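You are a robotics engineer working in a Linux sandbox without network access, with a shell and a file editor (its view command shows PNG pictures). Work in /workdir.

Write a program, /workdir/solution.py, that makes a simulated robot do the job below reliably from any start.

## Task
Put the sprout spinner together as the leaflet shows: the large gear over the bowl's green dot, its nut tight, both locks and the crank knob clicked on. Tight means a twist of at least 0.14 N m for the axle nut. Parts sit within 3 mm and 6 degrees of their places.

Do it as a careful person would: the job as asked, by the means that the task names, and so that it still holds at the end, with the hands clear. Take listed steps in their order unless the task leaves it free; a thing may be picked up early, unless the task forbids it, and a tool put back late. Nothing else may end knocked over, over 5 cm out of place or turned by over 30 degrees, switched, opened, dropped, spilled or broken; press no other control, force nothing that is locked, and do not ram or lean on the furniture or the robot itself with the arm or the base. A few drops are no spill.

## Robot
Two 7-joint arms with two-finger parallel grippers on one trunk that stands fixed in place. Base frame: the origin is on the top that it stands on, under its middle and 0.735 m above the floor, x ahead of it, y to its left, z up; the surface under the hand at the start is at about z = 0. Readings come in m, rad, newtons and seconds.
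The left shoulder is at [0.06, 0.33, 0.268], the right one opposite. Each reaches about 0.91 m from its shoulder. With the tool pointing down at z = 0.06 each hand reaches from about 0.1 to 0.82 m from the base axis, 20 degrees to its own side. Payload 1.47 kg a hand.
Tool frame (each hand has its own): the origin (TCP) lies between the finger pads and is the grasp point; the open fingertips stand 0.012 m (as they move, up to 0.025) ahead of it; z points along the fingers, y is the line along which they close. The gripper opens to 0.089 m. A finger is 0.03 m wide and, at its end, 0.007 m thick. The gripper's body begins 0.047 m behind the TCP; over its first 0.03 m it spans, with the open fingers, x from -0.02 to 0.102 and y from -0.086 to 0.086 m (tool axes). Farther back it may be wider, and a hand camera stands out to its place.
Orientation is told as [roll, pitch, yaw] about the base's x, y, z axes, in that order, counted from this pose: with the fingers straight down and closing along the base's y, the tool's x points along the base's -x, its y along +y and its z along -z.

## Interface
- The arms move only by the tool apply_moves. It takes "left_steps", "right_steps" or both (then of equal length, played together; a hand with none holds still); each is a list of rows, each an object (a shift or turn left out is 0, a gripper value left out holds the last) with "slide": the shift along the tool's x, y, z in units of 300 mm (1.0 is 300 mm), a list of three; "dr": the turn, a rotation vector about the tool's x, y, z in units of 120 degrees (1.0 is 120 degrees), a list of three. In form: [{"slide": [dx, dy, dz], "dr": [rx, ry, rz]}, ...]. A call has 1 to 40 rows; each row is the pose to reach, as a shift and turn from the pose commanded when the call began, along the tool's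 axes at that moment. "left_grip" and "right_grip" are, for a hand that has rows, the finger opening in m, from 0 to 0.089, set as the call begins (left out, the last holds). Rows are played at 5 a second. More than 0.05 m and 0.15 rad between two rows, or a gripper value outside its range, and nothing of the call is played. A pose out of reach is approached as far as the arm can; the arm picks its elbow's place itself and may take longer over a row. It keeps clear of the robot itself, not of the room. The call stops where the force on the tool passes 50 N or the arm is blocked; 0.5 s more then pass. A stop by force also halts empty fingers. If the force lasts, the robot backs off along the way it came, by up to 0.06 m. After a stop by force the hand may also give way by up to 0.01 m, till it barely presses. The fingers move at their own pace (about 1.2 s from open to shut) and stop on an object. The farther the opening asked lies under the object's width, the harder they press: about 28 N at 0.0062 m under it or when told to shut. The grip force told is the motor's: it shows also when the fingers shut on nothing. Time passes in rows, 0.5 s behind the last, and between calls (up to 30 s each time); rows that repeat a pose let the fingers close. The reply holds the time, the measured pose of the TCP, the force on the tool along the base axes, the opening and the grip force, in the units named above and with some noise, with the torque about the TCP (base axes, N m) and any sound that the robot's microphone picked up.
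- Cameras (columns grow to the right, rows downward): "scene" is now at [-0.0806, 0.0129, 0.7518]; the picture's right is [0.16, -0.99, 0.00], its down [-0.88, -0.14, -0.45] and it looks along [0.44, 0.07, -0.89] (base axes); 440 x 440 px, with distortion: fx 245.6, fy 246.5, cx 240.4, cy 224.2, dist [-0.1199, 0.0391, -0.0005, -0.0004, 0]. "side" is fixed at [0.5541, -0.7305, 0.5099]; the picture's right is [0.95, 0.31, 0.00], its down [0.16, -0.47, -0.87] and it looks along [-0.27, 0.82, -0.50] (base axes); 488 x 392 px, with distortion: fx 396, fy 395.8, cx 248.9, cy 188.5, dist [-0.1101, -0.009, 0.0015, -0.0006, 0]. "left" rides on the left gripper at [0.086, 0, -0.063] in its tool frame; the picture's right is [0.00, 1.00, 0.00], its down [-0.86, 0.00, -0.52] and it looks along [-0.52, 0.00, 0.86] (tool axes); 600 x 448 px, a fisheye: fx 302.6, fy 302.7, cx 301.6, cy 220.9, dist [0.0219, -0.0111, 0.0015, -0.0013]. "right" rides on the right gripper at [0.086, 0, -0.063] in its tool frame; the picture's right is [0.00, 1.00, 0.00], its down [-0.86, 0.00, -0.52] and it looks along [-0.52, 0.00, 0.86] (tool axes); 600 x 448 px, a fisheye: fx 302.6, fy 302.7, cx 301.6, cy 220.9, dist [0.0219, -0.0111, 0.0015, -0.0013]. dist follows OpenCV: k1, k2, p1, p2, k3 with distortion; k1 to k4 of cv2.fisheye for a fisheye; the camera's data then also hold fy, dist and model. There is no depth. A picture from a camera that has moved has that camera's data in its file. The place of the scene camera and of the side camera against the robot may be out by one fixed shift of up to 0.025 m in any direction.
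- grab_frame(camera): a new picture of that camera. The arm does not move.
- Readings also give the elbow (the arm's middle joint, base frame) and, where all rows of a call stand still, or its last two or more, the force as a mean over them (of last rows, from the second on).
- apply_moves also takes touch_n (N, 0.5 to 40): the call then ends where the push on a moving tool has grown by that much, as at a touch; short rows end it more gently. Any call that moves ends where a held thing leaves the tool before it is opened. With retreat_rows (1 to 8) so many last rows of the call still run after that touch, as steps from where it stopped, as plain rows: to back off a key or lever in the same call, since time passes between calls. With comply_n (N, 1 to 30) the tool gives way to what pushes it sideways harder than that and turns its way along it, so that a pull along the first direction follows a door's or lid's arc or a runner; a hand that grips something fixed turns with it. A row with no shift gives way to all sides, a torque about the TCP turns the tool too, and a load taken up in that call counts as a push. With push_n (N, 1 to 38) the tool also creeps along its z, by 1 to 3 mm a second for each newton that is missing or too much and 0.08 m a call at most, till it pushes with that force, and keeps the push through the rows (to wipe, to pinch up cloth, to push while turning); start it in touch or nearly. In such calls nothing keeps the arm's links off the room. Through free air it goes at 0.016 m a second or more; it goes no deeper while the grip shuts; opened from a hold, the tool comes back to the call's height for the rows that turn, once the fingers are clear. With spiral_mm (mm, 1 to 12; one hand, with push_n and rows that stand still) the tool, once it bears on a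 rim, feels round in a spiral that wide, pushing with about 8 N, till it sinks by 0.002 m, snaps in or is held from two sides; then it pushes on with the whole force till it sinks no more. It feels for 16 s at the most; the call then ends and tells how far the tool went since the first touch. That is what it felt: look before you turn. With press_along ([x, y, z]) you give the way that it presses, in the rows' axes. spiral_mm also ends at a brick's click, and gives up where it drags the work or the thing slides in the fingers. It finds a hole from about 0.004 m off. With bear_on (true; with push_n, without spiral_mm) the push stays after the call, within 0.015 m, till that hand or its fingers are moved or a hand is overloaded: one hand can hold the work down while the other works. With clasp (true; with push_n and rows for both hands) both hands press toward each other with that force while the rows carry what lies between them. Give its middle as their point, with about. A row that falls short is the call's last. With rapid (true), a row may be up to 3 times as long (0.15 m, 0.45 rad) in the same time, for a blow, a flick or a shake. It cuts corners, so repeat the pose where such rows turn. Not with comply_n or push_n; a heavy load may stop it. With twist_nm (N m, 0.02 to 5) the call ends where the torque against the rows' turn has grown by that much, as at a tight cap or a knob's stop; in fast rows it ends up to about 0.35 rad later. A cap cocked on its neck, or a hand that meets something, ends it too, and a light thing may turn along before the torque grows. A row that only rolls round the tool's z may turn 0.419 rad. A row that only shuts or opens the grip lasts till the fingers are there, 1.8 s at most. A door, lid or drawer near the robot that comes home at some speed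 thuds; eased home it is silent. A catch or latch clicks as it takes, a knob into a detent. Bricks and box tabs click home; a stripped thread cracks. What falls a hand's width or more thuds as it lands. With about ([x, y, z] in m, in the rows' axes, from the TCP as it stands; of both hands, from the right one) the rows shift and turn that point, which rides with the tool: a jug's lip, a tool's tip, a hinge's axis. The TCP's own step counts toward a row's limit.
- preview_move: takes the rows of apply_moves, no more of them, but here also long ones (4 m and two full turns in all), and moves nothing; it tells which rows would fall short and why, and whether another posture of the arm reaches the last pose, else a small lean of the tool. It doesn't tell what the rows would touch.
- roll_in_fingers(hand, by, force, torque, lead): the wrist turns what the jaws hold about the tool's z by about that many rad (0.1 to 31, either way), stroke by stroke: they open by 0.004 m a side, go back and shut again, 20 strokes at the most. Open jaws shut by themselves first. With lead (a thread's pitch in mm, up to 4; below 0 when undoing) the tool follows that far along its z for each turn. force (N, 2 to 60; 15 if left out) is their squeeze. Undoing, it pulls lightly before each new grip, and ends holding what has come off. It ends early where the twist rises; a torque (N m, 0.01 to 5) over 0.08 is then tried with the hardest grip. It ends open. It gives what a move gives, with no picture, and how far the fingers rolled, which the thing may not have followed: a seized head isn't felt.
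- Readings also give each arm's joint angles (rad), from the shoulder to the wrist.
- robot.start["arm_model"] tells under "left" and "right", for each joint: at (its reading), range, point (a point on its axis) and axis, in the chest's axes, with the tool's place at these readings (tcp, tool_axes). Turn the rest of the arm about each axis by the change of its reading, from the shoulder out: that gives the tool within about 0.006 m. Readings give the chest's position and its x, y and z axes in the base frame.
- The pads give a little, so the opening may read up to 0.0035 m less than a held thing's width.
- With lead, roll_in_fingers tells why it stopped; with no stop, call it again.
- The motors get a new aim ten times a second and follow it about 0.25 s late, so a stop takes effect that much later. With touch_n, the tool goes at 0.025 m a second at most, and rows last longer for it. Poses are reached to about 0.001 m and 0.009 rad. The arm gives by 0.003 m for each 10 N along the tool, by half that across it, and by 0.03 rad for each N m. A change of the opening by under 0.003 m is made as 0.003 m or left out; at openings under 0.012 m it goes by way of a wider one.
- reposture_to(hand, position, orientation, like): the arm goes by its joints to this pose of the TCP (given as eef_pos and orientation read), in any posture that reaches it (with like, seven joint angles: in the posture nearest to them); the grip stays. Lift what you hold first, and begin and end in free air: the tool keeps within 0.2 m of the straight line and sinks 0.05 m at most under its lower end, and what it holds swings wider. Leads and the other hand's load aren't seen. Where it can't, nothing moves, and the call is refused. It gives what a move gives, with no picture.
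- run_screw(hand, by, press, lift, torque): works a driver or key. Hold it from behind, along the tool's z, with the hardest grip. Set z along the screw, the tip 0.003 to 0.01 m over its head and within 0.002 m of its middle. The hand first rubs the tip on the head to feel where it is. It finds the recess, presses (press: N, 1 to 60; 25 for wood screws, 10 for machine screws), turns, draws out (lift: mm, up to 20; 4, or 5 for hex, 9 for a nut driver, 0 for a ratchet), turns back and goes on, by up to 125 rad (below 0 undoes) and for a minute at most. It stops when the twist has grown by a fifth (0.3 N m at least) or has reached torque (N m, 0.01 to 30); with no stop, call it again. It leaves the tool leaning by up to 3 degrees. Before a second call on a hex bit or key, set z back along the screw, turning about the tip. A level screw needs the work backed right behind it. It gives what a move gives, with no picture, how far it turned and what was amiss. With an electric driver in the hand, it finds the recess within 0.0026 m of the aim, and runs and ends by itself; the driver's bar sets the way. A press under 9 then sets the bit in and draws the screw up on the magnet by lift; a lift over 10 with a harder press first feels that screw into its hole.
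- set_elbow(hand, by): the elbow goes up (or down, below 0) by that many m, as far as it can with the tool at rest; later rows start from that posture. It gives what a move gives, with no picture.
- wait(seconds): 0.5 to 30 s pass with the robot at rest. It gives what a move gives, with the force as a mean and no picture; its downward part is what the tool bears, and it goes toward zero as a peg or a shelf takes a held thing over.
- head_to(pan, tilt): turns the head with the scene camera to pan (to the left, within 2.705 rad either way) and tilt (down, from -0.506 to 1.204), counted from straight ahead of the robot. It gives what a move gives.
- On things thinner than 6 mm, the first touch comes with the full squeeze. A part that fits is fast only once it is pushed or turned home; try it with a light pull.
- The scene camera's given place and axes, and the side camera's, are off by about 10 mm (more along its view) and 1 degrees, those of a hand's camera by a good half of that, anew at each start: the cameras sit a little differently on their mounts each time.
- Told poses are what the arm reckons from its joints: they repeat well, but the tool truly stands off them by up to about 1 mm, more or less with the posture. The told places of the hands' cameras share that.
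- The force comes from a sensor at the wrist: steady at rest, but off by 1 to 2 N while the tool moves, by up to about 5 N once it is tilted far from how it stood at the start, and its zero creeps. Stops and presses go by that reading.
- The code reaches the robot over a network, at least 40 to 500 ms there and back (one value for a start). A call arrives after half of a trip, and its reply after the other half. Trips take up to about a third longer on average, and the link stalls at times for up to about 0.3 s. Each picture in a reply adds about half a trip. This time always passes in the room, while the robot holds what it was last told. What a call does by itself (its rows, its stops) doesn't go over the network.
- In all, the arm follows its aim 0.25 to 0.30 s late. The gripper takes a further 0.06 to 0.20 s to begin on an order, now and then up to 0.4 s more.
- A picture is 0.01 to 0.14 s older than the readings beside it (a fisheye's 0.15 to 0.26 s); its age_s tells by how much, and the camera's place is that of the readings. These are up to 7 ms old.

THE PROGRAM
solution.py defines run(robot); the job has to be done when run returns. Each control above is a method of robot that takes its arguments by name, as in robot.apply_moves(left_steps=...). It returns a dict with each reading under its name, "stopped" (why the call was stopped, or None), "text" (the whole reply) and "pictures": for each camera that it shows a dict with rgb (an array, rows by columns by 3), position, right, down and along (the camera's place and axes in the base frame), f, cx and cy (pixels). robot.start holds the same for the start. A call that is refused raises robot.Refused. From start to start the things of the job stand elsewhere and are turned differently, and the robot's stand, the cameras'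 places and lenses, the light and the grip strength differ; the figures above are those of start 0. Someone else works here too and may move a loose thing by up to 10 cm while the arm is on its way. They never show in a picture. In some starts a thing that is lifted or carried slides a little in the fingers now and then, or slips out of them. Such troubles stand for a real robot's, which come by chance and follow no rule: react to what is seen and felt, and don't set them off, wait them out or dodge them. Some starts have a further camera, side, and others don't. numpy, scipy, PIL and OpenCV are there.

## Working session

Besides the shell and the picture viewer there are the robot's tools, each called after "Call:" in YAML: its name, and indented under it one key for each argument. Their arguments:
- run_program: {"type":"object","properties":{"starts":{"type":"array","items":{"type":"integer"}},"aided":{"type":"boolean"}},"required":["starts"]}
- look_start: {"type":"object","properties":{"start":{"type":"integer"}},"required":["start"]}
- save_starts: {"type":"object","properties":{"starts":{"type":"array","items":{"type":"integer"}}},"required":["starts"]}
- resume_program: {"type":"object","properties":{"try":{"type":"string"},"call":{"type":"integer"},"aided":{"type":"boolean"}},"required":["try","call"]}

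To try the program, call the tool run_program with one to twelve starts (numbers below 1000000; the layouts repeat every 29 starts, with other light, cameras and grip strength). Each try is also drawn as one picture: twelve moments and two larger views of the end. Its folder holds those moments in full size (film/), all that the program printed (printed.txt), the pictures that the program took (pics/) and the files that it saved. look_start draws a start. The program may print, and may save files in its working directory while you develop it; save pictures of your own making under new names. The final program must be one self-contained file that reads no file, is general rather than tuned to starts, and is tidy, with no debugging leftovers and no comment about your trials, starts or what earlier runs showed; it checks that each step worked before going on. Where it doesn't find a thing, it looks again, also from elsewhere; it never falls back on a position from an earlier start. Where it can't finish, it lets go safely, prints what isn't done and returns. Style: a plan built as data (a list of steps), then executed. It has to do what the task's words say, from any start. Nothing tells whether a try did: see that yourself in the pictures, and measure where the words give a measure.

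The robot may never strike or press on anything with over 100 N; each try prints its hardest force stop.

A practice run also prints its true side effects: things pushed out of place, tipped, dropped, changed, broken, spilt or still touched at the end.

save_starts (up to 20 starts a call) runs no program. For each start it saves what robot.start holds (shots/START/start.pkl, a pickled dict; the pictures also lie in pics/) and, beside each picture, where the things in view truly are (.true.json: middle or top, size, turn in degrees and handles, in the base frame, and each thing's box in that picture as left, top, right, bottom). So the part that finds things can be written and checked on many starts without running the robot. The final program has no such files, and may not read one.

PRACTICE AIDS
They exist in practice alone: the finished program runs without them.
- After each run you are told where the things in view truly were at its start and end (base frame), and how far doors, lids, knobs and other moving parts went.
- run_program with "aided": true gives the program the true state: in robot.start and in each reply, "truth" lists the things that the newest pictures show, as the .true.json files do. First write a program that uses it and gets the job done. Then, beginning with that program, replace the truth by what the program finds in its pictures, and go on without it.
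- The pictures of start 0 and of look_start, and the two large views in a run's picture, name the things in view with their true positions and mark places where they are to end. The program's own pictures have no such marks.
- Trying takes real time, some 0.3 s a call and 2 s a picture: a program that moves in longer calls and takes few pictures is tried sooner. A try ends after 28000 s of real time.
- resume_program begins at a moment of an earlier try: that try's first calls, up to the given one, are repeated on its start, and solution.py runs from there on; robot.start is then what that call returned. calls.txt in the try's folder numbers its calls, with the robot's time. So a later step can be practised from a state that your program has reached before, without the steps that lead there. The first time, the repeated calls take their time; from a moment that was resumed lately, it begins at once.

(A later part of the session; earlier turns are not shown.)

```bash
cd /workdir/dev/src; cat 50_fitting.py 55_finding.py
```

```text
# ---------------------------------------------------------------- fitting shapes to pictures

PROFILE_STEP = 0.5
COARSE, FINE = (10, 7, 5), (3, 2, 2, 1.5)


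def solid_outline(solid, eye):
    """Points on a solid's outline as seen from the eye, and the stretch of outline that each stands for."""
    rims, outs = solid.rims
    facing = dot(outs + Z * (solid.r[0] - solid.r[1]) / (solid.z[1] - solid.z[0]), eye - rims[0])
    points, stretches = [], []
    for rim, end_shows in zip(rims, (eye[2] < rims[0, 0, 2], eye[2] > rims[1, 0, 2])):
        on_outline = (facing > 0) != end_shows
        points.append(rim[on_outline])
        stretches.append((np.roll(rim, -1, 0) - np.roll(rim, 1, 0))[on_outline] / 2)
    count = math.ceil(math.sqrt(solid.z[1] - solid.z[0]))
    for i in np.flatnonzero((facing > 0) != np.roll(facing > 0, 1)):
        low, high = rims[:, i] + (rims[:, i - 1] - rims[:, i]) * facing[i] / (facing[i] - facing[i - 1])
        points.append(low + (high - low) * (np.arange(count)[:, None] + 0.5) / count)
        stretches.append(np.tile((high - low) / count, (count, 1)))
    return np.concatenate(points), np.concatenate(stretches)


class Edges:
    """Where a part at a given pose should show edges in a view, and where the picture has them.

    A wide search takes only the outline. A narrow one adds the rings, with real teeth in place of a gear's outline.
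    """

    def __init__(self, kind, T, view, reach):
        eye = carry(inverse(T), view.eye)
        rings = [ring for ring in kind.rings if reach <= 4 and (
            not ring.teeth or reach <= 3 and unit(eye - ring.centre)[2] * (1 if ring.z else -1) > 0.45)]
        solids = kind.solids[any(ring.teeth for ring in rings):]
        pieces = [(*solid_outline(s, eye), s.rims[0].mean((0, 1)), True) for s in solids]
        pieces += [(*ring.outline, ring.centre, False) for ring in rings]
        points, stretches = (np.concatenate([piece[i] for piece in pieces]) for i in (0, 1))
        centres, outer = (np.repeat([piece[i] for piece in pieces], [len(piece[0]) for piece in pieces], 0) for i in (2, 3))
        uv, ahead, inside = view.project(carry(T, np.stack([points, points + 0.01 * stretches, centres])))
        normal = unit((ahead - uv)[:, ::-1] * [1, -1])
        normal *= np.where(dot(normal, uv - inside) < 0, -1, 1)[:, None]
        shows = sample(view.silhouette(kind.solids, T), uv + 2 * normal) == 0
        shows[~outer] = kind.shows(points[~outer], eye)
        keep = shows & (sample(view.seen, uv) > 0.99)
        self.view, self.points = view, carry(T, points[keep])
        self.uv, self.normal, self.outer = uv[keep], normal[keep], outer[keep]
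        self.pixels, self.expected = 100 * length(ahead - uv)[keep], 100 * length(ahead - uv)[shows].sum()
        self.teeth = bool(kind.teeth)
        self.colour = view.colour(kind.colour, round(4 * MM * view.scale(place_of(T))) * self.teeth)

    def evidence(self, contrast, step):
        """How much like the part's edge it is, if the picture has this contrast and its colour ends this much."""
        sharp = contrast / (contrast + 0.12)
        return np.where(self.outer[:, None], 0.8 * step if self.teeth else sharp * (0.35 + 0.9 * np.maximum(step, -0.3)), sharp)

    def slid(self, shifts, blur):
        """The evidence for all edges together, within `blur` pixels, after each of these shifts in the picture."""
        inner, outer = (self.uv[:, None] + side * blur * self.normal[:, None] + shifts for side in (-1, 1))
        a, b = sample(self.view.smooth, inner), sample(self.view.smooth, outer)
        contrast = length(a - b) / ((a + b).mean(-1) + 60)
        return self.pixels @ self.evidence(contrast, sample(self.colour, inner) - sample(self.colour, outer))

    def search(self, reach):
        along = np.arange(-reach - 3, reach + 3.01, PROFILE_STEP)
        uv = self.uv[:, None] + along[:, None] * self.normal[:, None]
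        aside = self.normal[:, None, ::-1] * [1, -1]
        rgb = sum(sample(self.view.smooth, uv + k * aside) for k in (-1.2, 0, 1.2)) / 3
        slope = length(rgb[:, 7:-5] - rgb[:, 5:-7]) / (rgb.mean((1, 2))[:, None] + 30)
        step = -ndimage.gaussian_filter1d(sample(self.colour, uv), 3, axis=1, order=1)[:, 6:-6] * 8
        signal = np.where(self.outer[:, None] & self.teeth, step, slope)
        evidence = self.evidence(slope, step) * (signal >= ndimage.maximum_filter1d(signal, 3, axis=1))
        along, rows = along[6:-6], np.arange(len(uv))
        best = np.clip(np.argmax(evidence * np.exp(-0.5 * (along / reach) ** 2), 1), 1, len(along) - 2)
        before, peak, after = (signal[rows, best + k] for k in (-1, 0, 1))
        between = np.clip(0.5 * (after - before) / np.maximum(2 * peak - before - after, 1e-6), -1, 1)
        self.offset = along[best] + PROFILE_STEP * between
        self.strength = np.maximum(evidence[rows, best], 0)
        self.match = self.strength * np.exp(-0.5 * (self.offset / 1.2) ** 2)

    def gradient(self):
        """Pixels that each edge point moves outward for each metre that it moves along the base axes."""
        moved = self.view.project(self.points + 1e-5 * np.eye(3)[:, None])
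        return dot(moved - self.uv, self.normal).T / 1e-5


@dataclass
class Fit:
    pose: np.ndarray
    quality: float = 0.0
    share_seen: float = 0.0


def slack(across, up=0.0, tilt=0.0, yaw=0.0):
    """How far a guess may be off, in millimetres and degrees."""
    return np.array([across * MM, across * MM, up * MM, tilt * DEG, tilt * DEG, yaw * DEG]) + 1e-6


def fit(kind, guess, views, leeway, reaches=COARSE + FINE, camera=None):
    """Moves a part from the guess till its edges lie on those in the views.

    `reaches` are the pixels searched in each round. A `camera`, if given, has its mount fitted too.
    """
    pivot = carry(guess, kind.middle)
    prior = np.r_[leeway, [4 * MM] * 3, [0.01] * 3] ** -2.0
    state, result = np.r_[np.zeros(6), untwist(camera.mount) if camera else np.zeros(6)], Fit(guess)
    for reach in reaches:
        edges = [Edges(kind, result.pose, view, reach) for view in views]
        found = [e for e in edges if len(e.points)]
        if not found:
            return Fit(guess)
        jacobian = []
        for e in found:
            e.search(reach)
            g, axes = e.gradient(), e.view.frame[:3, :3]
            own = np.c_[g, np.cross(e.points - carry(result.pose, kind.middle), g)]
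            mount = -np.c_[g @ axes, np.cross(e.points - e.view.eye, g) @ axes]
            jacobian.append(np.c_[own, mount * (e.view.camera is camera)])
        jacobian = np.concatenate(jacobian)
        offset, strength, pixels, match = (np.concatenate([getattr(e, name) for e in found])
                                           for name in ('offset', 'strength', 'pixels', 'match'))
        change = np.zeros(12)
        for spread in (reach, reach / 2.5, reach / 5):
            weight = strength ** 2 * pixels / 3 / (1 + ((offset - jacobian @ change) / spread) ** 2)
            change = np.linalg.solve(jacobian.T * weight @ jacobian + np.diag(prior),
                                     jacobian.T * weight @ offset - prior * state)
        state += change
        if camera:
            camera.mount = twist(state[6:])
        result = Fit(about(pivot, twist(state[:6])) @ guess, match @ pixels / pixels.sum(),
                     pixels.sum() / sum(e.expected for e in edges))
    return result


def scan(kind, guesses, views, step, reach=4):
    """Slides each guess over the table, by up to eight steps, and gives the pose whose edges suit the pictures best."""
    offsets = step * np.array([(x, y, 0) for x in range(-8, 9) for y in range(-8, 9) if math.hypot(x, y) <= 8])
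    best = Fit(guesses[0])
    for T in guesses:
        middle, evidence, pixels = carry(T, kind.middle), np.zeros(len(offsets)), 1
        for view in views:
            edges = Edges(kind, T, view, reach)
            if len(edges.points):
                shifts = view.project(middle + offsets) - view.project(middle)
                evidence += edges.slid(shifts, max(0.8 * step * view.scale(middle), 1))
                pixels += edges.pixels.sum()
        if evidence.max() / pixels > best.quality:
            best = Fit(shift(offsets[evidence.argmax()]) @ T, evidence.max() / pixels)
    return best.pose


def spot_contrast(view, centre, radius):
    """How much a spot differs in colour from most of what lies round it."""
    around = heading(circle(12))[:, :2] * radius * view.scale(centre)
    inner, outer = (sample(view.smooth, view.project(centre) + k * around) for k in (0.35, 1.9))
    return view.sees(centre)[0] * np.percentile(length(np.log((inner.mean(0) + 20) / (outer + 20))), 35)


def turned_to_marks(kind, T, views):
    """Of the turns of a part that look alike but for its marks, the one that shows them."""
    return max(T @ spin(Z, circle(kind.teeth or 2)), key=lambda option: sum(
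        spot_contrast(view, carry(option, mark[:3]), mark[3]) for view in views for mark in np.array(kind.marks) * MM))


def turned_to_ears(kind, T, views):
    angles = circle(180)
    points = carry(T, 0.093 * heading(angles) + Z * kind.rings[0].z * MM)
    colour = sum(sample(view.colour(kind.colour) * view.seen, view.project(points)) for view in views)
    colour = ndimage.gaussian_filter1d(colour, 2, mode='wrap')
    return T @ spin(Z, angles[np.argmax(colour * np.roll(colour, 90))])
# ---------------------------------------------------------------- finding parts

SEARCH_CELL = 0.004
BOARD_TOP = 0.01


def search_grid(low, high, z):
    xs, ys = (np.arange(a, b, SEARCH_CELL) for a, b in zip(low[:2], high[:2]))
    return np.stack(np.broadcast_arrays(xs[:, None], ys, z), -1)


def disk_mean(image, inner, outer):
    """The mean of a map on the search grid over a ring round each cell."""
    steps = np.arange(-math.ceil(outer / SEARCH_CELL), math.ceil(outer / SEARCH_CELL) + 1) * SEARCH_CELL
    radii = np.hypot(steps[:, None], steps)
    kernel = ((radii >= inner) & (radii <= outer)).astype(np.float32)
    return cv2.filter2D(image, -1, kernel / kernel.sum(), borderType=cv2.BORDER_CONSTANT)


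def sightings(kind, views, low, high, height=None):
    """Places that show a patch of the part's colour and size on bare table, as (likeness, place), the best first."""
    grid = search_grid(low, high, height or (0.015 if kind.height < 0.05 else 0.8 * kind.height))
    outside = kind.extent + 3 * MM if kind.small else kind.radius + 0.01
    total, weights = 0, 0
    for view in views:
        uv = view.project(grid)
        visible = sample(view.seen, uv)
        own, bare = (sample(view.colour(name), uv) * visible for name in (kind.colour, 'bare'))
        seen, seen_around = disk_mean(visible, 0, 0.85 * kind.radius), disk_mean(visible, outside, outside + 0.012) + 1e-3
        inside = disk_mean(own, 0, 0.85 * kind.radius) / np.maximum(seen, 0.5)
        own, bare = (disk_mean(share, outside, outside + 0.012) / seen_around for share in (own, bare))
        weight = seen * (0.4 / length(grid - view.eye)) ** 4
        total += weight * inside * (1 - own) * (0.15 + 0.85 * bare ** 2)
        weights += weight
    likeness = ndimage.gaussian_filter(total / (weights + 0.05), 0.7)
    peaks = (likeness == ndimage.maximum_filter(likeness, round(2 * kind.extent / SEARCH_CELL))) & (likeness > 0.03)
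    return sorted(zip(likeness[peaks], grid[peaks]), key=lambda sighting: -sighting[0])


def find_boards(views, low, high):
    grid = search_grid(low, high, BOARD_TOP)
    total, weights = 0, 0
    for view in views:
        uv = view.project(grid)
        board, wood, seen = (sample(image, uv) for image in (view.colour('board'), view.colour('wood'), view.seen))
        weight = seen * (0.4 / length(grid - view.eye)) ** 4
        total, weights = total + weight * board, weights + weight * np.maximum(wood + board, 0.6)
    patches = cv2.morphologyEx(np.uint8(total / (weights + 0.02) > 0.5), cv2.MORPH_OPEN, disk(2))
    boards = []
    for outline in cv2.findContours(cv2.morphologyEx(patches, cv2.MORPH_CLOSE, disk(8)), cv2.RETR_EXTERNAL,
                                    cv2.CHAIN_APPROX_SIMPLE)[0]:
        if cv2.contourArea(outline) * SEARCH_CELL ** 2 > 0.02:
            centre, size, angle = cv2.minAreaRect(outline[..., ::-1].copy())
            shape = rod(0, BOARD_TOP / MM, 0.5, core=tuple((np.array(size) + 1) * SEARCH_CELL / MM / 2))
            boards.append(Thing(Kind('board', 'board', (shape,)),
                                pose(turn(Z, angle * DEG), np.r_[low[:2] + np.array(centre) * SEARCH_CELL, 0])))
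    return boards


def board_distance(boards, places):
    """How far places lie outside the nearest board; less than zero on one."""
    distance = np.full(np.shape(places)[:-1], np.inf)
    for board in boards:
        shape = board.kind.solids[0]
        beyond = abs(carry(inverse(board.pose), places)[..., :2]) - np.array(shape.core) * MM
        distance = np.minimum(distance, length(np.maximum(beyond, 0)) + np.minimum(beyond.max(-1), 0))
    return distance


def ground_at(boards, places):
    return BOARD_TOP * (board_distance(boards, places) < 0)


def resting_pose(kind, R, place, ground):
    """The part, turned by R, with its middle over the place and its lowest point on the ground."""
    T = pose(R, place - R @ kind.middle)
    return shift(Z * (ground - Thing(kind, T).bottom)) @ T


def attitude(tilt, azimuth):
    return turn(Z, azimuth) @ turn(Y, tilt)


def implausibility(kind, T, boards):
    """From 0 to 1: how far a pose is from lying on the table, on a board, or over the edge of one."""
    skin = carry(T, kind.skin[:, :3])
    outside = board_distance(boards, skin)
    sunk = (BOARD_TOP * (outside < -4 * MM) - skin[:, 2]).max()
    afloat = (skin[:, 2] - BOARD_TOP * (outside < 4 * MM)).min()
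    leaning = abs(wrap(tilt_of(T), math.pi / 2)) * (abs(outside).min() > 4 * MM)
    return max(ramp(max(sunk, afloat), 2 * MM, 8 * MM), 0.7 * ramp(leaning, 10 * DEG, 25 * DEG))


def coverage(kind, T, view):
    """The share of a part's outline that is filled with its colour."""
    shape = view.silhouette(kind.solids, T) * view.seen
    return (view.colour(kind.colour) * shape).sum() / (shape.sum() + 30)


def refine(kind, T, views, leeway):
    """A close fit from a rough one, with the part turned the right way about its axis."""
    if kind.eared:
        T = turned_to_ears(kind, T, views)
    if kind is not LARGE_GEAR:
        T = fit(kind, T, views, leeway, (4, 4) if kind.small else (8, 6, 4)).pose
    if kind.teeth:
        T = scan(kind, T @ spin(Z, circle(5) / kind.teeth), views, 0.8 * MM, 3)
    found = fit(kind, T, views, leeway, (3, *FINE))
    if kind.marks:
        found.pose = turned_to_marks(kind, found.pose, views)
    found.quality *= 0.5 + 0.5 * ramp(max(coverage(kind, found.pose, view) for view in views), 0.2, 0.6)
    return found


def rough_poses(kind, place, views, boards):
    """The likeliest poses of a part near a place, for each way in which it might lie, and whether it leans."""
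    step = (1.2 if kind.small else 2.5) * MM

    def best(tilts, azimuths, ground):
        return scan(kind, [resting_pose(kind, attitude(tilt * DEG, azimuth), place, ground)
                           for tilt in tilts for azimuth in azimuths], views, step)

    by_edge = abs(board_distance(boards, place)) < kind.extent + 0.012
    for ground in (0, BOARD_TOP) if by_edge else (ground_at(boards, place),):
        level = [best([tilt], [0], ground) for tilt in ([0] if kind is BOWL else [0, 180])]
        if kind.small:
            lying = best([90], circle(24), ground)
            level += [lying, scan(kind, [lying @ about(kind.middle, spin(X, math.pi))], views, step)]
        yield from itertools.product(level, (False, True))
    if by_edge and kind.small:
        yield from ((best(tilts, circle(12), 0), True) for tilts in ((25, 45), (135, 155), (75,), (105,)))
    elif by_edge:
        away = circle(24)[np.argmax(board_distance(boards, place + 0.01 * heading(circle(24))))]
        yield from ((best([math.degrees(BOARD_TOP / (span * kind.radius))], [away], 0), True) for span in (1.1, 1.7))


def recognise(kind, place, views, boards):
    """The best fit of a part near a place. Its quality also counts how well the part would be supported."""
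    fits = []
    for guess, leaning in rough_poses(kind, place, views, boards):
        fits.append(refine(kind, guess, views, slack(3, 3 * leaning, 10 * leaning, 10)))
        fits[-1].quality *= (1 - 0.12 * leaning) * (1 - 0.4 * implausibility(kind, fits[-1].pose, boards))
    return max(fits, key=lambda found: found.quality)


def hole_evidence(kind, T, views):
    """Above zero where the ends in view show the bore at the part's foot, below zero where at its top."""
    evidence = 0
    for view, (end, outward) in itertools.product(views, ((0, -1), (kind.height, 1))):
        facing = outward * unit(carry(inverse(T), view.eye) - end * Z)[2]
        rings = [carry(T, end * Z + radius * heading(circle(16))) for radius in (1.5 * MM, 3 * MM, 6.3 * MM)]
        if facing > 0.45 and view.sees(rings[2]).all():
            light = np.log(sample(view.smooth, view.project(np.array(rings)))[..., 0] + 8)
            darker = np.median(light[2]) - np.percentile(light[:2], 30)
            evidence -= outward * facing * np.clip(darker / 0.25 - 1, -1, 1)
    return evidence
```

```bash
cd /workdir/dev/src; cat 60_room.py 70_motion.py 80_looking.py
```

```text
# ---------------------------------------------------------------- the room

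CELL = 0.01
CORNER = np.array([-0.5, -1.2, 0])
GROUND = np.moveaxis(np.indices((140, 240, 1))[..., 0], 0, -1) * CELL + CORNER
WORK_STRIP = GROUND[(abs(GROUND[..., 0] - 0.3) < 0.2) & (abs(GROUND[..., 1]) < 0.7)]
ROBOT_HALF_WIDTH = 0.465
TALLEST = 0.29
FAR = 0.08

FLANGE = Kind('flange', 'white', (rod(0, 14, 67),))
POLE = Kind('pole', 'black', (rod(0, 130, 50), rod(50, 130, 1, core=(110, 28)), rod(130, 800, 35, 120, at=(-20, 0))))


def cell_of(points):
    return (points - CORNER) / CELL


def bare_ground(view, things):
    """For each cell of the ground, whether the view has it in sight, and whether it shows table or a known thing."""
    known = sum(view.silhouette(thing.kind.solids + thing.kind.metal, thing.pose, 6) for thing in things) > 0
    uv = view.project(GROUND)
    seen = sample(view.seen, uv) > 0.99
    return seen, seen & (sample(np.maximum(view.colour('bare'), known), uv) > 0.4)


def main_patches(mask):
    patches, _ = ndimage.label(mask)
    sizes = np.bincount(patches.ravel())
    return mask & (sizes > 0.2 * sizes[1:].max(initial=0))[patches]


class Room:
    """What stands on and round the table besides the known things, carved out along the lines of sight to bare table.

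    Walls are taken to rise wherever the table ends, less a `margin`.
    """

    def __init__(self, views, things, margin):
        seen, bare = zip(*(bare_ground(view, things) for view in views))
        table = ndimage.binary_opening(ndimage.binary_closing(2 * np.sum(bare, 0) > np.sum(seen, 0)), iterations=2)
        self.table = main_patches(table & (GROUND[..., 0] > 0.05))
        if not self.table.any():
            raise Trouble('the table is not in view')
        raised = ndimage.binary_opening(~self.table & (GROUND[..., 0] > 0.14), np.ones((5, 5)))
        heights = TALLEST * ndimage.binary_dilation(raised, mask=~self.table, iterations=3)
        for view, mask in zip(views, bare):
            landings = (mask & self.table).astype(np.float32)
            for z in np.arange(0.02, min(TALLEST, view.eye[2] - 0.05), 0.02):
                landing = view.eye + (GROUND + z * Z - view.eye) * view.eye[2] / (view.eye[2] - z)
                heights = np.where(sample(landings, cell_of(landing)[..., 1::-1]) > 0.99, np.minimum(heights, z), heights)
        self.heights = np.where(self.within_walls(margin), ndimage.grey_closing(ndimage.grey_opening(heights, 2), 3), 1.0)
        levels = np.arange(0, TALLEST + 0.2, CELL)
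        self.field = (ndimage.distance_transform_edt(self.heights[..., None] <= levels) - 0.5) * CELL

    def within_walls(self, margin):
        x, y = GROUND[..., 0], GROUND[..., 1]
        hull = cv2.fillConvexPoly(np.zeros(x.shape, np.uint8), cv2.convexHull(np.int32(np.argwhere(self.table)[:, ::-1])), 1)
        hull[x[:, 0] < 0.35] = hull[abs(x[:, 0] - 0.25) < 0.1].any(0)
        return (cv2.erode(hull, disk(margin / CELL)) > 0) | (abs(y) < ROBOT_HALF_WIDTH) & (x < 0.5)

    def distance(self, points):
        return ndimage.map_coordinates(self.field, np.moveaxis(cell_of(points), -1, 0), order=1, mode='nearest')
# ---------------------------------------------------------------- moving the arms

ROW_STEP, ROW_SWING = 0.04, 0.11
GOOD_CLEARANCE, LEAST_CLEARANCE = 0.025, 0.01


def apart(a, b):
    """The least distance between two sets of balls."""
    between = length(a[..., :, None, :3] - b[..., None, :, :3]) - a[..., :, None, 3] - b[..., None, :, 3]
    return between.min((-1, -2))


def joint_path(stops):
    return np.concatenate([np.linspace(a, b, math.ceil(abs(b - a).max() / 0.04), endpoint=False)
                           for a, b in zip(stops, stops[1:])] + [stops[-1:]])


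class Link:
    """The robot's controls and its latest readings."""

    def __init__(self, robot):
        self.robot, self.reading = robot, robot.start

    def call(self, control, **arguments):
        try:
            reply = getattr(self.robot, control)(**arguments)
        except self.robot.Refused as refusal:
            raise Trouble(f'{control} was refused: {refusal}') from refusal
        if control != 'grab_frame':
            self.reading = reply
        return reply


class Arm:
    """One arm with its gripper and camera. `load` is the thing it holds and `hold` that thing's pose in the tool."""

    def __init__(self, name, link):
        start = link.reading
        self.name, self.link = name, link
        self.chain = Chain(start['arm_model'][name], start['chest position'], start['chest axes'])
        self.base = self.chain.shoulder * [1, 1, 0]
        self.camera = Camera()
        self.lens = inverse(self.tool) @ told_frame(start['pictures'][name])
        self.load = self.hold = None

    def read(self, what):
        return np.array(self.link.reading[f'{self.name}_{what}'])

    @property
    def q(self):
        return self.read('joint angles')

    @property
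    def gap(self):
        return float(np.clip(self.read('finger_gap'), 0, WIDEST))

    @property
    def tool(self):
        return pose(Rotation.from_euler('xyz', self.read('orientation')).as_matrix() @ FINGERS_DOWN, self.read('eef_pos'))

    def hand(self):
        """Balls that fill the hand and what it holds, in the tool frame."""
        held = [moved_balls(self.hold, self.load.kind.skin[::3])] if self.load else []
        return np.concatenate([hand_balls(self.gap)] + held)

    def bulk(self, q):
        """A few balls that fill the whole arm."""
        return np.concatenate([*self.chain.balls(q), moved_balls(self.chain.forward(q), HAND_BULK)], -2)

    def play(self, poses, grip=None, **options):
        """Takes the tool through the poses, a row for each."""
        if grip is not None:
            options[f'{self.name}_grip'] = float(grip)
        ways = [untwist(inverse(self.tool) @ T) for T in poses]
        rows = [{'slide': (way[:3] / 0.3).tolist(), 'dr': (way[3:] / (120 * DEG)).tolist()} for way in ways]
        return self.link.call('apply_moves', **{f'{self.name}_steps': rows}, **options)

    def go(self, target, step=ROW_STEP, swing=ROW_SWING, rest=1, **options):
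        """Moves the tool in a straight line. The elbow drifts meanwhile, so this is for short ways."""
        return self.play(line(self.tool, target, step, swing) + [target] * rest, **options)

    def swing_to(self, q, target):
        """Moves the joints evenly to a posture, in legs along which the tool stays near the straight line."""
        tcp = place_of(self.chain.forward(np.linspace(self.q, q, 9)))
        if length(tcp - np.linspace(tcp[0], tcp[-1], 9)).max() > 0.12 or min(tcp[[0, -1], 2]) - tcp[:, 2].min() > 0.03:
            halfway = (self.q + q) / 2
            self.swing_to(halfway, self.chain.forward(halfway))
            return self.swing_to(q, target)
        orientation = Rotation.from_matrix(target[:3, :3] @ FINGERS_DOWN).as_euler('xyz')
        reply = self.link.call('reposture_to', hand=self.name, position=place_of(target).tolist(),
                               orientation=orientation.tolist(), like=q.tolist())
        if reply['stopped'] or self.miss(target) > 8 * MM:
            raise Trouble(f'the {self.name} arm was stopped on its way: {reply["stopped"]}')

    def follow(self, stops, target=None):
        for q in stops[1:-1]:
            if abs(q - self.q).max() > 0.1:
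                self.swing_to(q, self.chain.forward(q))
        self.swing_to(stops[-1], self.chain.forward(stops[-1]) if target is None else target)

    def miss(self, target):
        """How far the tool stands off a pose, a turn counting by what it does 0.05 m away."""
        way = untwist(inverse(self.tool) @ target)
        return length(way[:3]) + 0.05 * length(way[3:])

    def set_fingers(self, gap):
        return self.play([self.tool], grip=gap)

    def facing(self, target, distance, azimuth, pitch):
        """The tool pose that puts the target in the middle of the hand camera's picture."""
        R = turn(Z, azimuth) @ turn(Y, pitch) @ FINGERS_DOWN
        return pose(R, target - R @ carry(self.lens, distance * Z))

    def raised(self, q, height):
        tool = self.chain.forward(q)
        above = q if tool[2, 3] >= height else self.chain.posture(shift(Z * (height - tool[2, 3])) @ tool)
        return above if above is not None and abs(above - q).max() < 1.5 else None

    def resting(self, azimuth, radius, height, like):
        """A posture with the fingers down and the last joint as in `like`."""
        q = self.chain.posture(pose(turn(Z, math.pi) @ FINGERS_DOWN, self.base + radius * X + height * Z))
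        return np.r_[q[0] + azimuth * self.chain.axis[0, 2], q[1:6], like[6]]

    def routes(self, goal):
        """Lists of postures that lead to the goal, the plainest first."""
        start, middle = self.q, (self.q + goal) / 2
        ends = [angle_about(Z, X, place_of(self.chain.forward(q)) - self.base) for q in (start, goal)]
        detours = [[]] + [[self.resting(np.mean(ends), *via, middle)] for via in ((0.42, 0.3), (0.32, 0.36))]
        detours += [[self.resting(azimuth, *via, q) for azimuth, q in zip(ends, (start, goal))]
                    for via in ((0.42, 0.3), (0.55, 0.33), (0.3, 0.3))]
        for detour in detours:
            for leave, arrive in ((0, 0), (0.18, 0), (0, 0.18), (0.18, 0.18), (0.25, 0.25), (0.33, 0.33)):
                stops = [start, self.raised(start, leave), *detour, self.raised(goal, arrive), goal]
                if all(q is not None for q in stops):
                    yield stops


class Workspace:
    """Both arms and all that they must keep clear of."""

    def __init__(self, robot):
        self.link = Link(robot)
        self.arms = [Arm(name, self.link) for name in ('left', 'right')]
        self.fixtures = [Thing(POLE, pose())] + [Thing(FLANGE, shift(arm.base)) for arm in self.arms]
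        self.columns = np.concatenate([arm.chain.column for arm in self.arms])
        self.boards, self.parts, self.room = [], [], None

    def other(self, arm):
        return self.arms[arm is self.arms[0]]

    def robot_balls(self):
        return np.concatenate([self.columns] + [group for arm in self.arms for group in (
            *arm.chain.balls(arm.q), moved_balls(arm.tool, hand_balls(arm.gap)))])

    def clearance(self, balls, ignore=()):
        """How far sets of balls stay from the table and all that stands on it, up to FAR."""
        points, radii = balls[..., :3], balls[..., 3]
        distance = np.minimum(points[..., 2], self.room.distance(points))
        for thing in self.fixtures + self.boards + self.parts:
            near = length(points - thing.middle) < thing.kind.extent + radii + FAR
            if near.any() and thing not in ignore:
                local = carry(inverse(thing.pose), points[near])
                distance[near] = np.minimum(distance[near], thing.kind.distance(local))
        return np.minimum((distance - radii).min(-1), FAR)

    def arm_clearance(self, arm, q):
        """How far an arm stays from the room, from both columns and from itself."""
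        inner, outer = arm.chain.balls(q)
        hand = moved_balls(arm.chain.forward(q), hand_balls(arm.gap)[::2])
        other = self.other(arm).chain
        shoulder = np.r_[other.column, [[*other.shoulder, 0.08]]]
        return np.min([self.clearance(outer, [arm.load]), apart(outer, shoulder), apart(hand, shoulder),
                       apart(hand, arm.chain.column), apart(hand, inner)], 0)

    def posture_clearance(self, arm, q):
        hand = moved_balls(arm.chain.forward(q), arm.hand())
        return np.minimum(self.clearance(hand, [arm.load]), self.arm_clearance(arm, q))

    def route_clearance(self, arm, stops, avoid=None):
        """The least clearance along a route, leaving aside the stretches that just lead out of a tight end."""
        path = joint_path(stops)
        clearance = self.posture_clearance(arm, path)
        if avoid is not None:
            clearance = np.minimum(clearance, apart(arm.bulk(path), avoid))
        tcp = place_of(arm.chain.forward(path))
        eased = np.min([clearance[end] - 2 * MM + 0.15 * length(tcp - tcp[end]) for end in (0, -1)], 0)
        return clearance[clearance < eased].min(initial=FAR)

    def free_routes(self, arm, goal, avoid=None):
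        """The routes with good clearance, and then those with just enough."""
        tight = []
        for stops in arm.routes(goal):
            clearance = self.route_clearance(arm, stops, avoid)
            if clearance > GOOD_CLEARANCE:
                yield stops
            elif clearance > LEAST_CLEARANCE:
                tight.append((-clearance, len(tight), stops))
        yield from (stops for _, _, stops in sorted(tight))

    def make_way(self, idle, swept):
        """Parks the idle arm where the working one, sweeping through these balls, will not come."""
        if apart(idle.bulk(idle.q), swept) > 0.04:
            return True
        working, side = self.other(idle), np.sign(idle.base[1])
        spots = np.array([idle.resting(side * azimuth * DEG, radius, height, idle.q) for azimuth in range(-30, 110, 15)
                          for radius, height in ((0.3, 0.36), (0.42, 0.36), (0.3, 0.55))])
        room = apart(idle.bulk(spots), swept)
        merit = np.minimum(room, 0.2) - 0.04 * abs(spots - idle.q).max(1)
        good = np.flatnonzero((room > 0.025) & (self.posture_clearance(idle, spots) > GOOD_CLEARANCE))
        for q in spots[good[np.argsort(-merit[good])][:4]]:
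            for stops in self.free_routes(idle, q, working.bulk(working.q)):
                idle.follow(stops)
                return True
        return False

    def travel(self, arm, target, goal, then=()):
        """Takes an arm to a tool pose in the posture `goal`, with room to go on to the poses `then`."""
        onward = [q for q in map(arm.chain.posture, then) if q is not None]
        for stops in itertools.islice(self.free_routes(arm, goal), 4):
            swept = arm.bulk(np.array([*joint_path(stops)[::3], goal, *onward])).reshape(-1, 4)
            if self.make_way(self.other(arm), swept):
                return arm.follow(stops, target)
        raise Trouble(f'the {arm.name} arm has no free way')

    def easiest(self, arm, targets):
        """The tool poses that the arm can take, as (effort, pose, posture), the least effort first."""
        targets = np.reshape(targets, (-1, 4, 4))
        q = arm.chain.postures(targets)
        which = np.flatnonzero(np.isfinite(q).all(1))
        clearance = np.zeros(len(q))
        clearance[which] = self.posture_clearance(arm, q[which])
        which = np.flatnonzero(clearance > LEAST_CLEARANCE)
        effort = arm.chain.strain(q) + 0.25 * abs(q - arm.q).max(1) + 2 * ramp(clearance, 0.035, 0)
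        return [(effort[i], targets[i], q[i]) for i in which[np.argsort(effort[which])]]

    def reach_any(self, arm, options):
        for _, target, q in options[:4]:
            try:
                self.travel(arm, target, q)
                return True
            except Trouble as trouble:
                print(trouble)
        return False

    def snap(self, arm):
        picture = self.link.call('grab_frame', camera=arm.name)['pictures'][arm.name]
        return View(picture, arm.camera, self.robot_balls())
# ---------------------------------------------------------------- looking

TABLE_LOW, TABLE_HIGH = np.array([0.02, -1.05]), np.array([0.64, 1.05])
SURE, PLAUSIBLE = 0.42, 0.27


def nearest_view(views, point):
    return min(views, key=lambda view: length(view.eye - point) + 1 - view.sees(point + 0.03 * heading(circle(8))).mean())


def take_stock(kinds, views, boards, known):
    """Rough poses of loose parts in pictures of the whole table, leaving out those that do not show."""
    things = []
    for kind in kinds:
        clear = [view.without(known + things) for view in views]
        candidates = sightings(kind, clear, TABLE_LOW, TABLE_HIGH)[:4]
        fits = [(likeness, recognise(kind, place, [nearest_view(clear, place)], boards))
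                for likeness, place in candidates if likeness > 0.3 * candidates[0][0]]
        if fits:
            things.append(Thing(kind, max(fits, key=lambda pair: pair[0] ** 0.3 * pair[1].quality)[1].pose))
    return things
```

```bash
cd /workdir/dev; cat D.py S.py build.py rec.py c1.py mock.py; echo ------; cat t21.py t25.py t32.py t33.py t34.py
```

```text
from S import *
from mont import mont
RUNS={int(d.split('start')[-1]):d for d in sorted(glob.glob('/workdir/runs/017_*')+glob.glob('/workdir/runs/020_*')+glob.glob('/workdir/runs/021_*')+glob.glob('/workdir/runs/022_*')) if os.path.exists(d+'/truth.pkl')}
class FakeRobot:
    Refused=Exception
    def __init__(s,st): s.start=st
class Run:
    def __init__(s,n):
        d=s.dir=RUNS[n] if isinstance(n,int) else '/workdir/runs/'+n; s.n=n; s.st=pickle.load(open(d+'/start.pkl','rb'))
        s.truth=pickle.load(open(d+'/truth.pkl','rb')) if os.path.exists(d+'/truth.pkl') else None
        s.w=w=Workspace(FakeRobot(s.st)); s.cams={a.name:a.camera for a in w.arms}; s.arms={a.name:a for a in w.arms}
        s.first={k:View(p,s.cams.get(k) or Camera(),w.robot_balls()) for k,p in s.st['pictures'].items()}
        for v in s.first.values(): v.learn_cast(WORK_STRIP)
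        s.raw={int(f[-8:-4]):pickle.load(open(f,'rb')) for f in sorted(glob.glob(d+'/v*.pkl'))}; s.cache={}
        s.survey=s.views('survey')
        for v in s.survey: v.learn_cast(WORK_STRIP)
    def view(s,k):
        if k not in s.cache:
            x=s.raw[k]; s.w.link.reading=x['read']; v=View(x['pic'],s.cams.get(x['cam']) or Camera(),s.w.robot_balls())
            v.truth,v.tag,v.cam,v.k,v.tool=x['truth'],x['tag'],x['cam'],k,s.arms[x['cam']].tool if x['cam'] in s.arms else None; s.cache[k]=v
        return s.cache[k]
    def views(s,tag,cam=None): return [s.view(k) for k,x in s.raw.items() if x['tag'].startswith(tag) and cam in (None,x['cam'])]
    def tags(s): return list(dict.fromkeys(x['tag'] for x in s.raw.values()))
    def true(s,name): return s.truth[name]
def bgr(v): return np.ascontiguousarray(v.rgb[:,:,::-1])
def show_room(r,k=2):
    im=cv2.applyColorMap(np.uint8(np.clip(r.heights/.35,0,1)*255),cv2.COLORMAP_VIRIDIS); im[r.table]=(120,160,200)
    return cv2.resize(im[::-1,::-1][:110],None,fx=k,fy=k,interpolation=cv2.INTER_NEAREST)
def draw(v,kind,T,size=460,half=None,gam=.7,extra=None,edges=True):
    c=v.project(carry(T,kind.middle)); half=half or max(kind.extent*v.scale(carry(T,kind.middle))*1.25,20); k=size/2/half
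    M=np.array([[k,0,size/2-k*c[0]],[0,k,size/2-k*c[1]]])
    im=cv2.warpAffine(v.rgb[:,:,::-1],M,(size,size),flags=cv2.INTER_CUBIC).astype(np.float32)
    im=np.ascontiguousarray((255*np.clip(im/max(np.percentile(im,99.5),1),0,1)**gam).astype(np.uint8))
    e=Edges(kind,T,v,2)
    if len(e.points) and edges:
        e.search(2)
        for p,m,o in zip(e.uv,e.match,e.outer):
            q=M@np.r_[p,1]; cv2.circle(im,tuple(int(x*16) for x in q),20,(0,255,0) if m>.3 else (255,0,255),-1,cv2.LINE_AA,4)
    for s in kind.metal*edges:
        for p in v.project(carry(T,s.rims[0].reshape(-1,3))):
            q=M@np.r_[p,1]; cv2.circle(im,tuple(int(x*16) for x in q),12,(255,255,0),-1,cv2.LINE_AA,4)
    if extra: cv2.putText(im,extra,(3,size-6),0,.42,(0,255,255),1,cv2.LINE_AA)
    return im
def tpose(t,kind):
    c=np.array(t['centre']); return pose(turn(Z,t['yaw']*DEG),[c[0],c[1],t['foot_top_z'][0]])
def calibrate(r,verbose=False):
    T=tpose(r.true('spinner bowl')[0],BOWL); out={}
    for h in r.cams:
        vs=r.views('calib',h)+[v for v in r.survey if v.cam==h]; r.cams[h].mount=pose()
        f=fit(BOWL,T,vs,np.array([5*MM,5*MM,1e-5,1e-5,1e-5,.05]),(16,12,8,6,5,3,2,2,1.5),camera=r.cams[h]); out[h]=f
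        if verbose: print(r.n,h,len(vs),'err',((place_of(f.pose)-place_of(T))*1000).round(1),round((yaw_of(f.pose)-yaw_of(T))/DEG,1),'mount',(untwist(r.cams[h].mount)*1000).round(1),'q',round(f.quality,2))
    return out
def calibrated(n):
    r=Run(n); f=f'/tmp/cal_{n}.pkl'
    if not os.path.exists(f): calibrate(r); pickle.dump({h:c.mount for h,c in r.cams.items()},open(f,'wb'))
    for h,m in pickle.load(open(f,'rb')).items(): r.cams[h].mount=m
    return r
import glob as _g
for _f in sorted(_g.glob('/workdir/dev/src/[0-9]*.py')): exec(compile(open(_f).read(),_f,'exec'))
import pickle, sys, time, glob, os
np.set_printoptions(precision=3,suppress=True,linewidth=220)
def start(s): return pickle.load(open(f'/workdir/shots/{s}/start.pkl','rb'))
import sys,glob,os
def source(extra=()):
    files=sorted(glob.glob('/workdir/dev/src/[0-9]*.py'))
    return '\n\n'.join(open(f).read() for f in files+list(extra))
if __name__=='__main__':
    s=source(sys.argv[1:]); open('/workdir/solution.py','w').write(s); compile(s,'solution.py','exec'); print(len(s.split('\n')),'lines')
import pickle as _pickle, time as _time, os as _os, builtins as _builtins
_log = open('log.txt', 'w', buffering=1)
def log(*a): _builtins.print(*a, file=_log)


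class Recorder:
    """Practice only: logs every call and keeps every picture with the readings beside it."""
    def __init__(self, robot):
        self.robot, self.Refused, self.start, self.n = robot, robot.Refused, robot.start, 0
        self.last, self.tag, self.shots, self.t0 = robot.start, '', 0, _time.time()
        self.calls = open('calls.pkl', 'wb')
    def __getattr__(self, name):
        def call(**k):
            short = {a: (len(v) if a.endswith('steps') else np.round(v, 4).tolist() if not isinstance(v, (str, bool)) else v) for a, v in k.items() if a not in ('position', 'orientation', 'like')}
            self.n += 1
            try: r = getattr(self.robot, name)(**k)
            except self.Refused as e:
                log(f'  #{self.n} REFUSED', name, short, e); _pickle.dump((self.n, name, k, str(e)), self.calls); self.calls.flush(); raise
            _pickle.dump((self.n, name, k, {a: v for a, v in r.items() if a != 'pictures'}), self.calls); self.calls.flush()
            if name == 'grab_frame':
                self.shots += 1
                _pickle.dump({'pic': r['pictures'][k['camera']], 'cam': k['camera'], 'truth': r.get('truth'), 'tag': self.tag,
                              'read': {a: v for a, v in self.last.items() if a not in ('pictures', 'arm_model')}}, open(f'v{self.n:04d}.pkl', 'wb'))
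                log(f'  #{self.n} snap {k["camera"]} {self.tag}')
            elif name == 'preview_move':
                if 'every row' not in r['text']: log(f'  #{self.n} preview', short, r['text'][:400].replace('\n', ' | '))
            else:
                self.last = r; h = k.get('hand') or ('left' if 'left_steps' in k else 'right')
                known = ('time', 'chest', 'head pan', 'left_', 'right_', 'stops so far', 'left joints allow', 'right joints allow')
                extra = [l for l in r['text'].split('\n') if not l.startswith(known)]
                f = lambda a, s=1, d=1: np.round(np.array(r[h + '_' + a]) * s, d).tolist()
                log(f'  #{self.n} t={r["time"]:.1f} w={_time.time() - self.t0:.0f} {name[:6]} {short} p{f("eef_pos", 1000)} F{f("contact_force")} M{f("moment", 1, 2)} gap {f("finger_gap", 1000)} q{f("joint angles", 1, 2)}', *extra)
            return r
        return call
def run(robot):
    robot = Recorder(robot); st = robot.start
    _pickle.dump(st, open('start.pkl', 'wb'))
    w = Workspace(robot); cams = {a.name: a.camera for a in w.arms}
    views = [View(p, cams.get(n) or Camera(), w.robot_balls()) for n, p in st['pictures'].items()]
    for v in views: v.learn_cast(WORK_STRIP)
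    w.room = Room(views, [], [a.base for a in w.arms])
    ys = GROUND[w.room.table][:, 1]; mid = (ys.min() + ys.max()) / 2; log('table', ys.min(), ys.max())
    truth = {}
    def note(t):
        for x in t or []:
            if 'size' in x and not any(length(np.array(x['centre']) - c['centre']) < .03 for c in truth.get(x['name'], [])): truth.setdefault(x['name'], []).append(x)
    note(st.get('truth'))
    def snap(arm, tag):
        robot.tag = tag; r = w.link.call('grab_frame', camera=arm.name); note(r.get('truth'))
        return View(r['pictures'][arm.name], arm.camera, w.robot_balls())
    def visit(arm, opts, tag):
        if w.reach_any(arm, opts):
            best = min(opts[:4], key=lambda o: arm.miss(o[1]))
            log('    planned q', best[2].round(2), 'miss', round(arm.miss(best[1]) * 1000, 2))
            return snap(arm, tag)
        print('NO VIEW', tag, len(opts))
    sv = []
    for dy in (0.42, 0.2, 0.0, -0.2, -0.42):
        target = np.array([0.33, mid + dy, 0])
        for arm in sorted(w.arms, key=lambda a: abs(length(target - a.base) - 0.35) + .1 * (np.sign(a.base[1]) != np.sign(dy))):
            opts = w.easiest(arm, [arm.facing(target, 0.44, az * DEG, p) for az in (-40, -20, 0, 20, 40, 140, 160, 180, 200, 220) for p in (.4, .54)])
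            v = visit(arm, opts, 'survey')
            if v: sv.append(v); break
    for v in sv: v.learn_cast(WORK_STRIP)
    rough = Kind('x', 'white', (rod(0, 105, 105),))
    for n, l in truth.items():
        if 'board' in n or 'leaflet' in n: continue
        for x in l:
            c = x['centre']; w.parts.append(Thing(Kind(n, 'white', (rod(0, x['foot_top_z'][1] * 1000, x['size'][0] * 500),)), shift([c[0], c[1], 0])))
    leaf = truth['sprout spinner leaflet'][0]['centre']
    H = np.where(abs(GROUND[..., 1] - leaf[1]) < .23, np.clip((GROUND[..., 0] - leaf[0] + .125) * 1.4, 0, .28), 0)
    H = np.where(w.room.heights > .9, 1, H)
    w.room.field = (ndimage.distance_transform_edt(H[..., None] <= np.arange(0, TALLEST + 0.2, CELL)) - 0.5) * CELL
    bowl = np.array(truth['spinner bowl'][0]['centre']) * [1, 1, 0] + .085 * Z
    for arm in w.arms:
        out = bowl - arm.base; r = length(out[:2]); az = math.atan2(out[1], out[0])
        p = arm.base + unit(out * [1, 1, 0]) * np.clip(r, .3, .6) + .215 * Z
        turns = [-2.3, -.77, .77, 2.3]
        tools = [pose(turn(Z, az + math.pi + a) @ FINGERS_DOWN, p) for a in turns]
        if abs(arm.chain.posture(tools[0])[6] - arm.q[6]) > abs(arm.chain.posture(tools[-1])[6] - arm.q[6]): tools = tools[::-1]
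        for T in tools: visit(arm, w.easiest(arm, [T]), 'calib')
        visit(arm, w.easiest(arm, [arm.facing(bowl, .17, a, .54) for a in circle(12)]), 'calib')
        for thing in sorted([t for t in w.parts if 'bowl' not in t.kind.name and (t.pose[1, 3] > bowl[1]) == (arm.name == 'left')], key=lambda t: t.pose[1, 3]):
            c = thing.middle; d = .15 + .6 * thing.kind.radius; tag = f'{thing.kind.name} {c[0]:.3f} {c[1]:.3f}'
            seen = []
            for k in range(3):
                for extra in (0, .04, .08):
                    T = [arm.facing(c, d + extra, a, p) for a in circle(18) for p in ((-.27, 0, .27, .54, .8, 1.1) if k < 2 else (-.2, 0, .2))]
                    T = [t for t in T if all(angle_between(axis_of(t @ arm.lens), s) > 28 * DEG for s in seen)]
                    opts = w.easiest(arm, T)
                    if opts: break
                v = visit(arm, opts, tag)
                if v: seen.append(axis_of(v.frame))
    _pickle.dump(truth, open('truth.pkl', 'wb'))
"""Kinematic stand-in for the robot: plays rows with a nominal-posture IK, returns the start pictures."""
import numpy as np, pickle
class Refused(Exception): pass
class Mock:
    Refused=Refused
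    def __init__(s,G,st):
        s.G=G; s.start=st; s.r={k:v for k,v in st.items() if k not in('pictures','arm_model')}; s.t=0
        s.c={h:G['Chain'](st['arm_model'][h],st['chest position'],st['chest axes']) for h in('left','right')}
        s.lens={h:np.linalg.inv(s.tool(h))@G['told_frame'](st['pictures'][h]) for h in s.c}
    def tool(s,h):
        G=s.G; return G['pose'](G['Rotation'].from_euler('xyz',s.r[h+'_orientation']).as_matrix()@G['FINGERS_DOWN'],s.r[h+'_eef_pos'])
    def preview_move(s,**k): return {'text':'every row is in reach'}
    def apply_moves(s,**k):
        G=s.G; s.r=dict(s.r)
        for h in s.c:
            if h+'_steps' not in k: continue
            T0=s.tool(h); q=np.array(s.r[h+'_joint angles']); last=np.zeros(6); rows=k[h+'_steps']; assert 1<=len(rows)<=40
            for row in rows:
                v=np.r_[np.array(row['slide'])*.3,np.array(row['dr'])*np.radians(120)]
                if np.linalg.norm((v-last)[:3])>.05 or np.linalg.norm((v-last)[3:])>.15: raise Refused(f'row too long {v-last}')
                last=v; T=T0@G['twist'](v); q2=s.c[h].posture(T); q=q if q2 is None else q2
            s.r[h+'_joint angles']=q.tolist(); s.r[h+'_eef_pos']=T[:3,3].tolist(); s.r[h+'_orientation']=G['Rotation'].from_matrix(T[:3,:3]@G['FINGERS_DOWN']).as_euler('xyz').tolist()
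            if h+'_grip' in k: s.r[h+'_finger_gap']=k[h+'_grip']
            s.r['time']+=len(rows)*.2+.7
        s.r['text']=''; return s.r
    def reposture_to(s,hand,position,orientation,like):
        s.r=dict(s.r); h=hand; s.r['time']+=abs(np.array(like)-s.r[h+'_joint angles']).max()/.8+.5
        s.r[h+'_joint angles']=like; s.r[h+'_eef_pos']=position; s.r[h+'_orientation']=orientation; s.r['text']=''; return s.r
    def grab_frame(s,camera):
        p=dict(s.start['pictures'][camera]); return {'pictures':{camera:p},'truth':s.start.get('truth')}
------
from D import *
KINDS={'spinner basket':BASKET,'drive disc':DISC,'spinner lid':LID,'small gear':SMALL_GEAR,'large gear':LARGE_GEAR,'lid lock':LOCK,'axle nut':NUT,'black crank knob':KNOB}
def instances(name,runs=None):
    for n in runs or RUNS:
        r=calibrated(n)
        for tag in r.tags():
            if tag.startswith(name):
                xy=np.array(tag.split()[-2:],float); vs=r.views(tag)
                ts=[min([t for t in v.truth if t['name']==name],key=lambda t:length(np.array(t['centre'][:2])-xy),default=None) for v in vs]
                ok=[i for i,t in enumerate(ts) if t and length(np.array(t['centre'][:2])-xy)<.003]
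                if ok: yield r,ts[ok[0]],[vs[i] for i in ok]
if __name__=='__main__':
    ims=[]
    for name in sys.argv[2:]:
        k=KINDS[name]; c=0
        for r,t,vs in instances(name):
            if t['tilt']>2 and k is not KNOB: continue
            v=min(vs,key=lambda v:unit(v.eye-t['centre'])[2]); T=tpose(t,k) if k is not KNOB else shift(np.array(t['centre'])-k.middle)
            ims.append(draw(v,k,T,320,edges=False,extra=f"{r.n} el {math.asin(unit(v.eye-t['centre'])[2])/DEG:.0f}")); c+=1
            if c==int(sys.argv[1]): break
    mont(ims,5)
from t21 import *
LOW,HIGH=np.array([.04,-1.05]),np.array([.62,1.05])
def off(k): return k.skin[:,2].max()/2-k.middle[2]
def errs(kind,T,t):
    th=Thing(kind,T)
    c=th.middle-np.array(t['centre'])+off(kind)*axis_of(T); tl=tilt_of(T)/DEG
    per=360/kind.teeth if kind is SMALL_GEAR else 360
    y=wrap(yaw_of(T)/DEG-t['yaw'],per) if (kind.teeth or kind.eared) else 0
    bad=length(c)>.003 or abs(tl-t['tilt'])>7 or abs(y)>3
    return bad,f"d{np.round(c*1000,1).tolist()} tilt {tl:.0f}/{t['tilt']} yaw {y:.1f}"
if __name__=='__main__':
  for name in sys.argv[2:]:
    k=KINDS[name]; E=[]; M=[]; C=[]; nb=0; tt=[]
    for r,t,vs3 in instances(name):
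      B=find_boards(r.survey,LOW,HIGH); c=np.array(t['centre'])
      for vs in itertools.combinations(vs3,int(sys.argv[1])):
        t0=time.time()
        S=sightings(k,vs,c-.12,c+.12,height=c[2]+.003 if k.height<.05 else None); S.sort(key=lambda s:length(s[1]-c))
        if not S: print(r.n,'none'); continue
        F=recognise(k,S[0][1],vs,B); T=F.pose; he=''
        if k is LOCK:
            he=hole_evidence(k,T,vs)
            if he<0: T=T@about(k.middle,spin(X,math.pi))
            he=f'hole {he:.2f}'
        bad,txt=errs(k,T,t); tt.append(time.time()-t0)
        if not bad: E.append(Thing(k,T).middle-c+off(k)*axis_of(T)); M.append(F.quality)
        if bad: nb+=bad; print(r.n,'BAD'*int(bad),txt,he,f'{F.quality:.2f}')
    if E: print(name,'good',len(E),'bad',nb,'rms',np.sqrt(np.mean(np.square(E),0))*1000,'merit',np.percentile(M,[0,10,50]),'t',np.mean(tt).round(2))
from t25 import *
KINDS['spinner bowl']=BOWL; NAME={v:k for k,v in KINDS.items()}
ims=[]
for n in sorted(RUNS):
    r=Run(n) if sys.argv[1]=='raw' else calibrated(n); t0=time.time(); vs=r.survey
    B=find_boards(vs,TABLE_LOW,TABLE_HIGH); th=take_stock(PARTS,vs,B,[]); t1=time.time()-t0
    out=[]
    for x in th:
        t=min(r.true(NAME[x.kind]),key=lambda t:length(x.middle-t['centre'])); e=length((x.middle-t['centre'])[:2])*1000
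        out.append(f"{x.kind.name[:5]} {e:.0f}{'!'*int(e>15)}"+(f"({tilt_of(x.pose)/DEG:.0f}/{t['tilt']})" if abs(tilt_of(x.pose)/DEG-t['tilt'])>20 and x.kind is not LOCK else ''))
    print(n,len(th),' '.join(out),f'{t1:.1f}s')
    R0=Room(list(r.first.values()),[],.04); R=Room(vs,th+B,.01)
    im=np.concatenate([show_room(R0,1),show_room(R,1)],1); im=cv2.resize(im[10:],None,fx=1.6,fy=1.6,interpolation=cv2.INTER_NEAREST); cv2.putText(im,str(n),(3,14),0,.5,(0,0,255)); ims.append(im)
mont(ims,2,out=f'/workdir/view/m_{sys.argv[1]}.png')
from t25 import *
KINDS['spinner bowl']=BOWL; NAME={v:k for k,v in KINDS.items()}
ims=[]
for n,k in ((1,NUT),(9,NUT),(3,KNOB),(7,KNOB),(22,KNOB),(16,KNOB)):
    r=calibrated(n); vs=r.survey
    B=find_boards(vs,TABLE_LOW,TABLE_HIGH); th=take_stock(PARTS[:8],vs,B,[])
    clear=[v.without(th) for v in vs]; S=sightings(k,clear,TABLE_LOW,TABLE_HIGH)
    for l,p in (S+S)[:6]:
        v=nearest_view(clear,p); f=recognise(k,p,[v],B); ok=length((p-r.true(NAME[k])[0]['centre'])[:2])<.02
        ims.append(draw(v,k,f.pose,200,half=45,edges=False,extra=f"{'OK '*int(ok)}{l:.2f} q{f.quality:.2f} {p[0]:.2f},{p[1]:.2f}"))
mont(ims,6)
from t25 import *
KINDS['spinner bowl']=BOWL
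for n in sorted(RUNS):
    r=calibrated(n); c=np.array(r.true('black crank knob')[0]['centre']); out=[]
    things=[Thing(k,tpose(r.true(nm)[0],k)) for nm,k in KINDS.items() if k in(BOWL,BASKET)]
    K=[];Sh=[]
    for v in r.survey:
        ok=v.sees(WORK_STRIP); L=np.log(v.smooth.max(-1)+4); ref=np.median(sample(L,v.project(WORK_STRIP))[ok])
        ch=v.chroma-v.camera.cast; sat=ch[...,0]-ch[...,1]
        if v.sees(c)[0] and length(v.eye-c)<.5:
            uv=v.project(c+.004*heading(circle(12))); K.append((np.median(sample(L,uv))-ref,np.median(sample(sat,uv)),ref))
        for t in things:
            if length(v.eye-t.middle)<.5:
                m=(v.silhouette(t.kind.solids,t.pose,14)>0)&(v.without(things).seen>0)
                if m.sum()>100:
                    d=m&(L<=np.percentile(L[m],10)); Sh.append((np.median(L[d])-ref,np.median(sat[d])))
    Sh.sort()
    print(n,'knob',np.round(K,2).tolist(),'shadow',np.round(Sh[:3],2).tolist())
```

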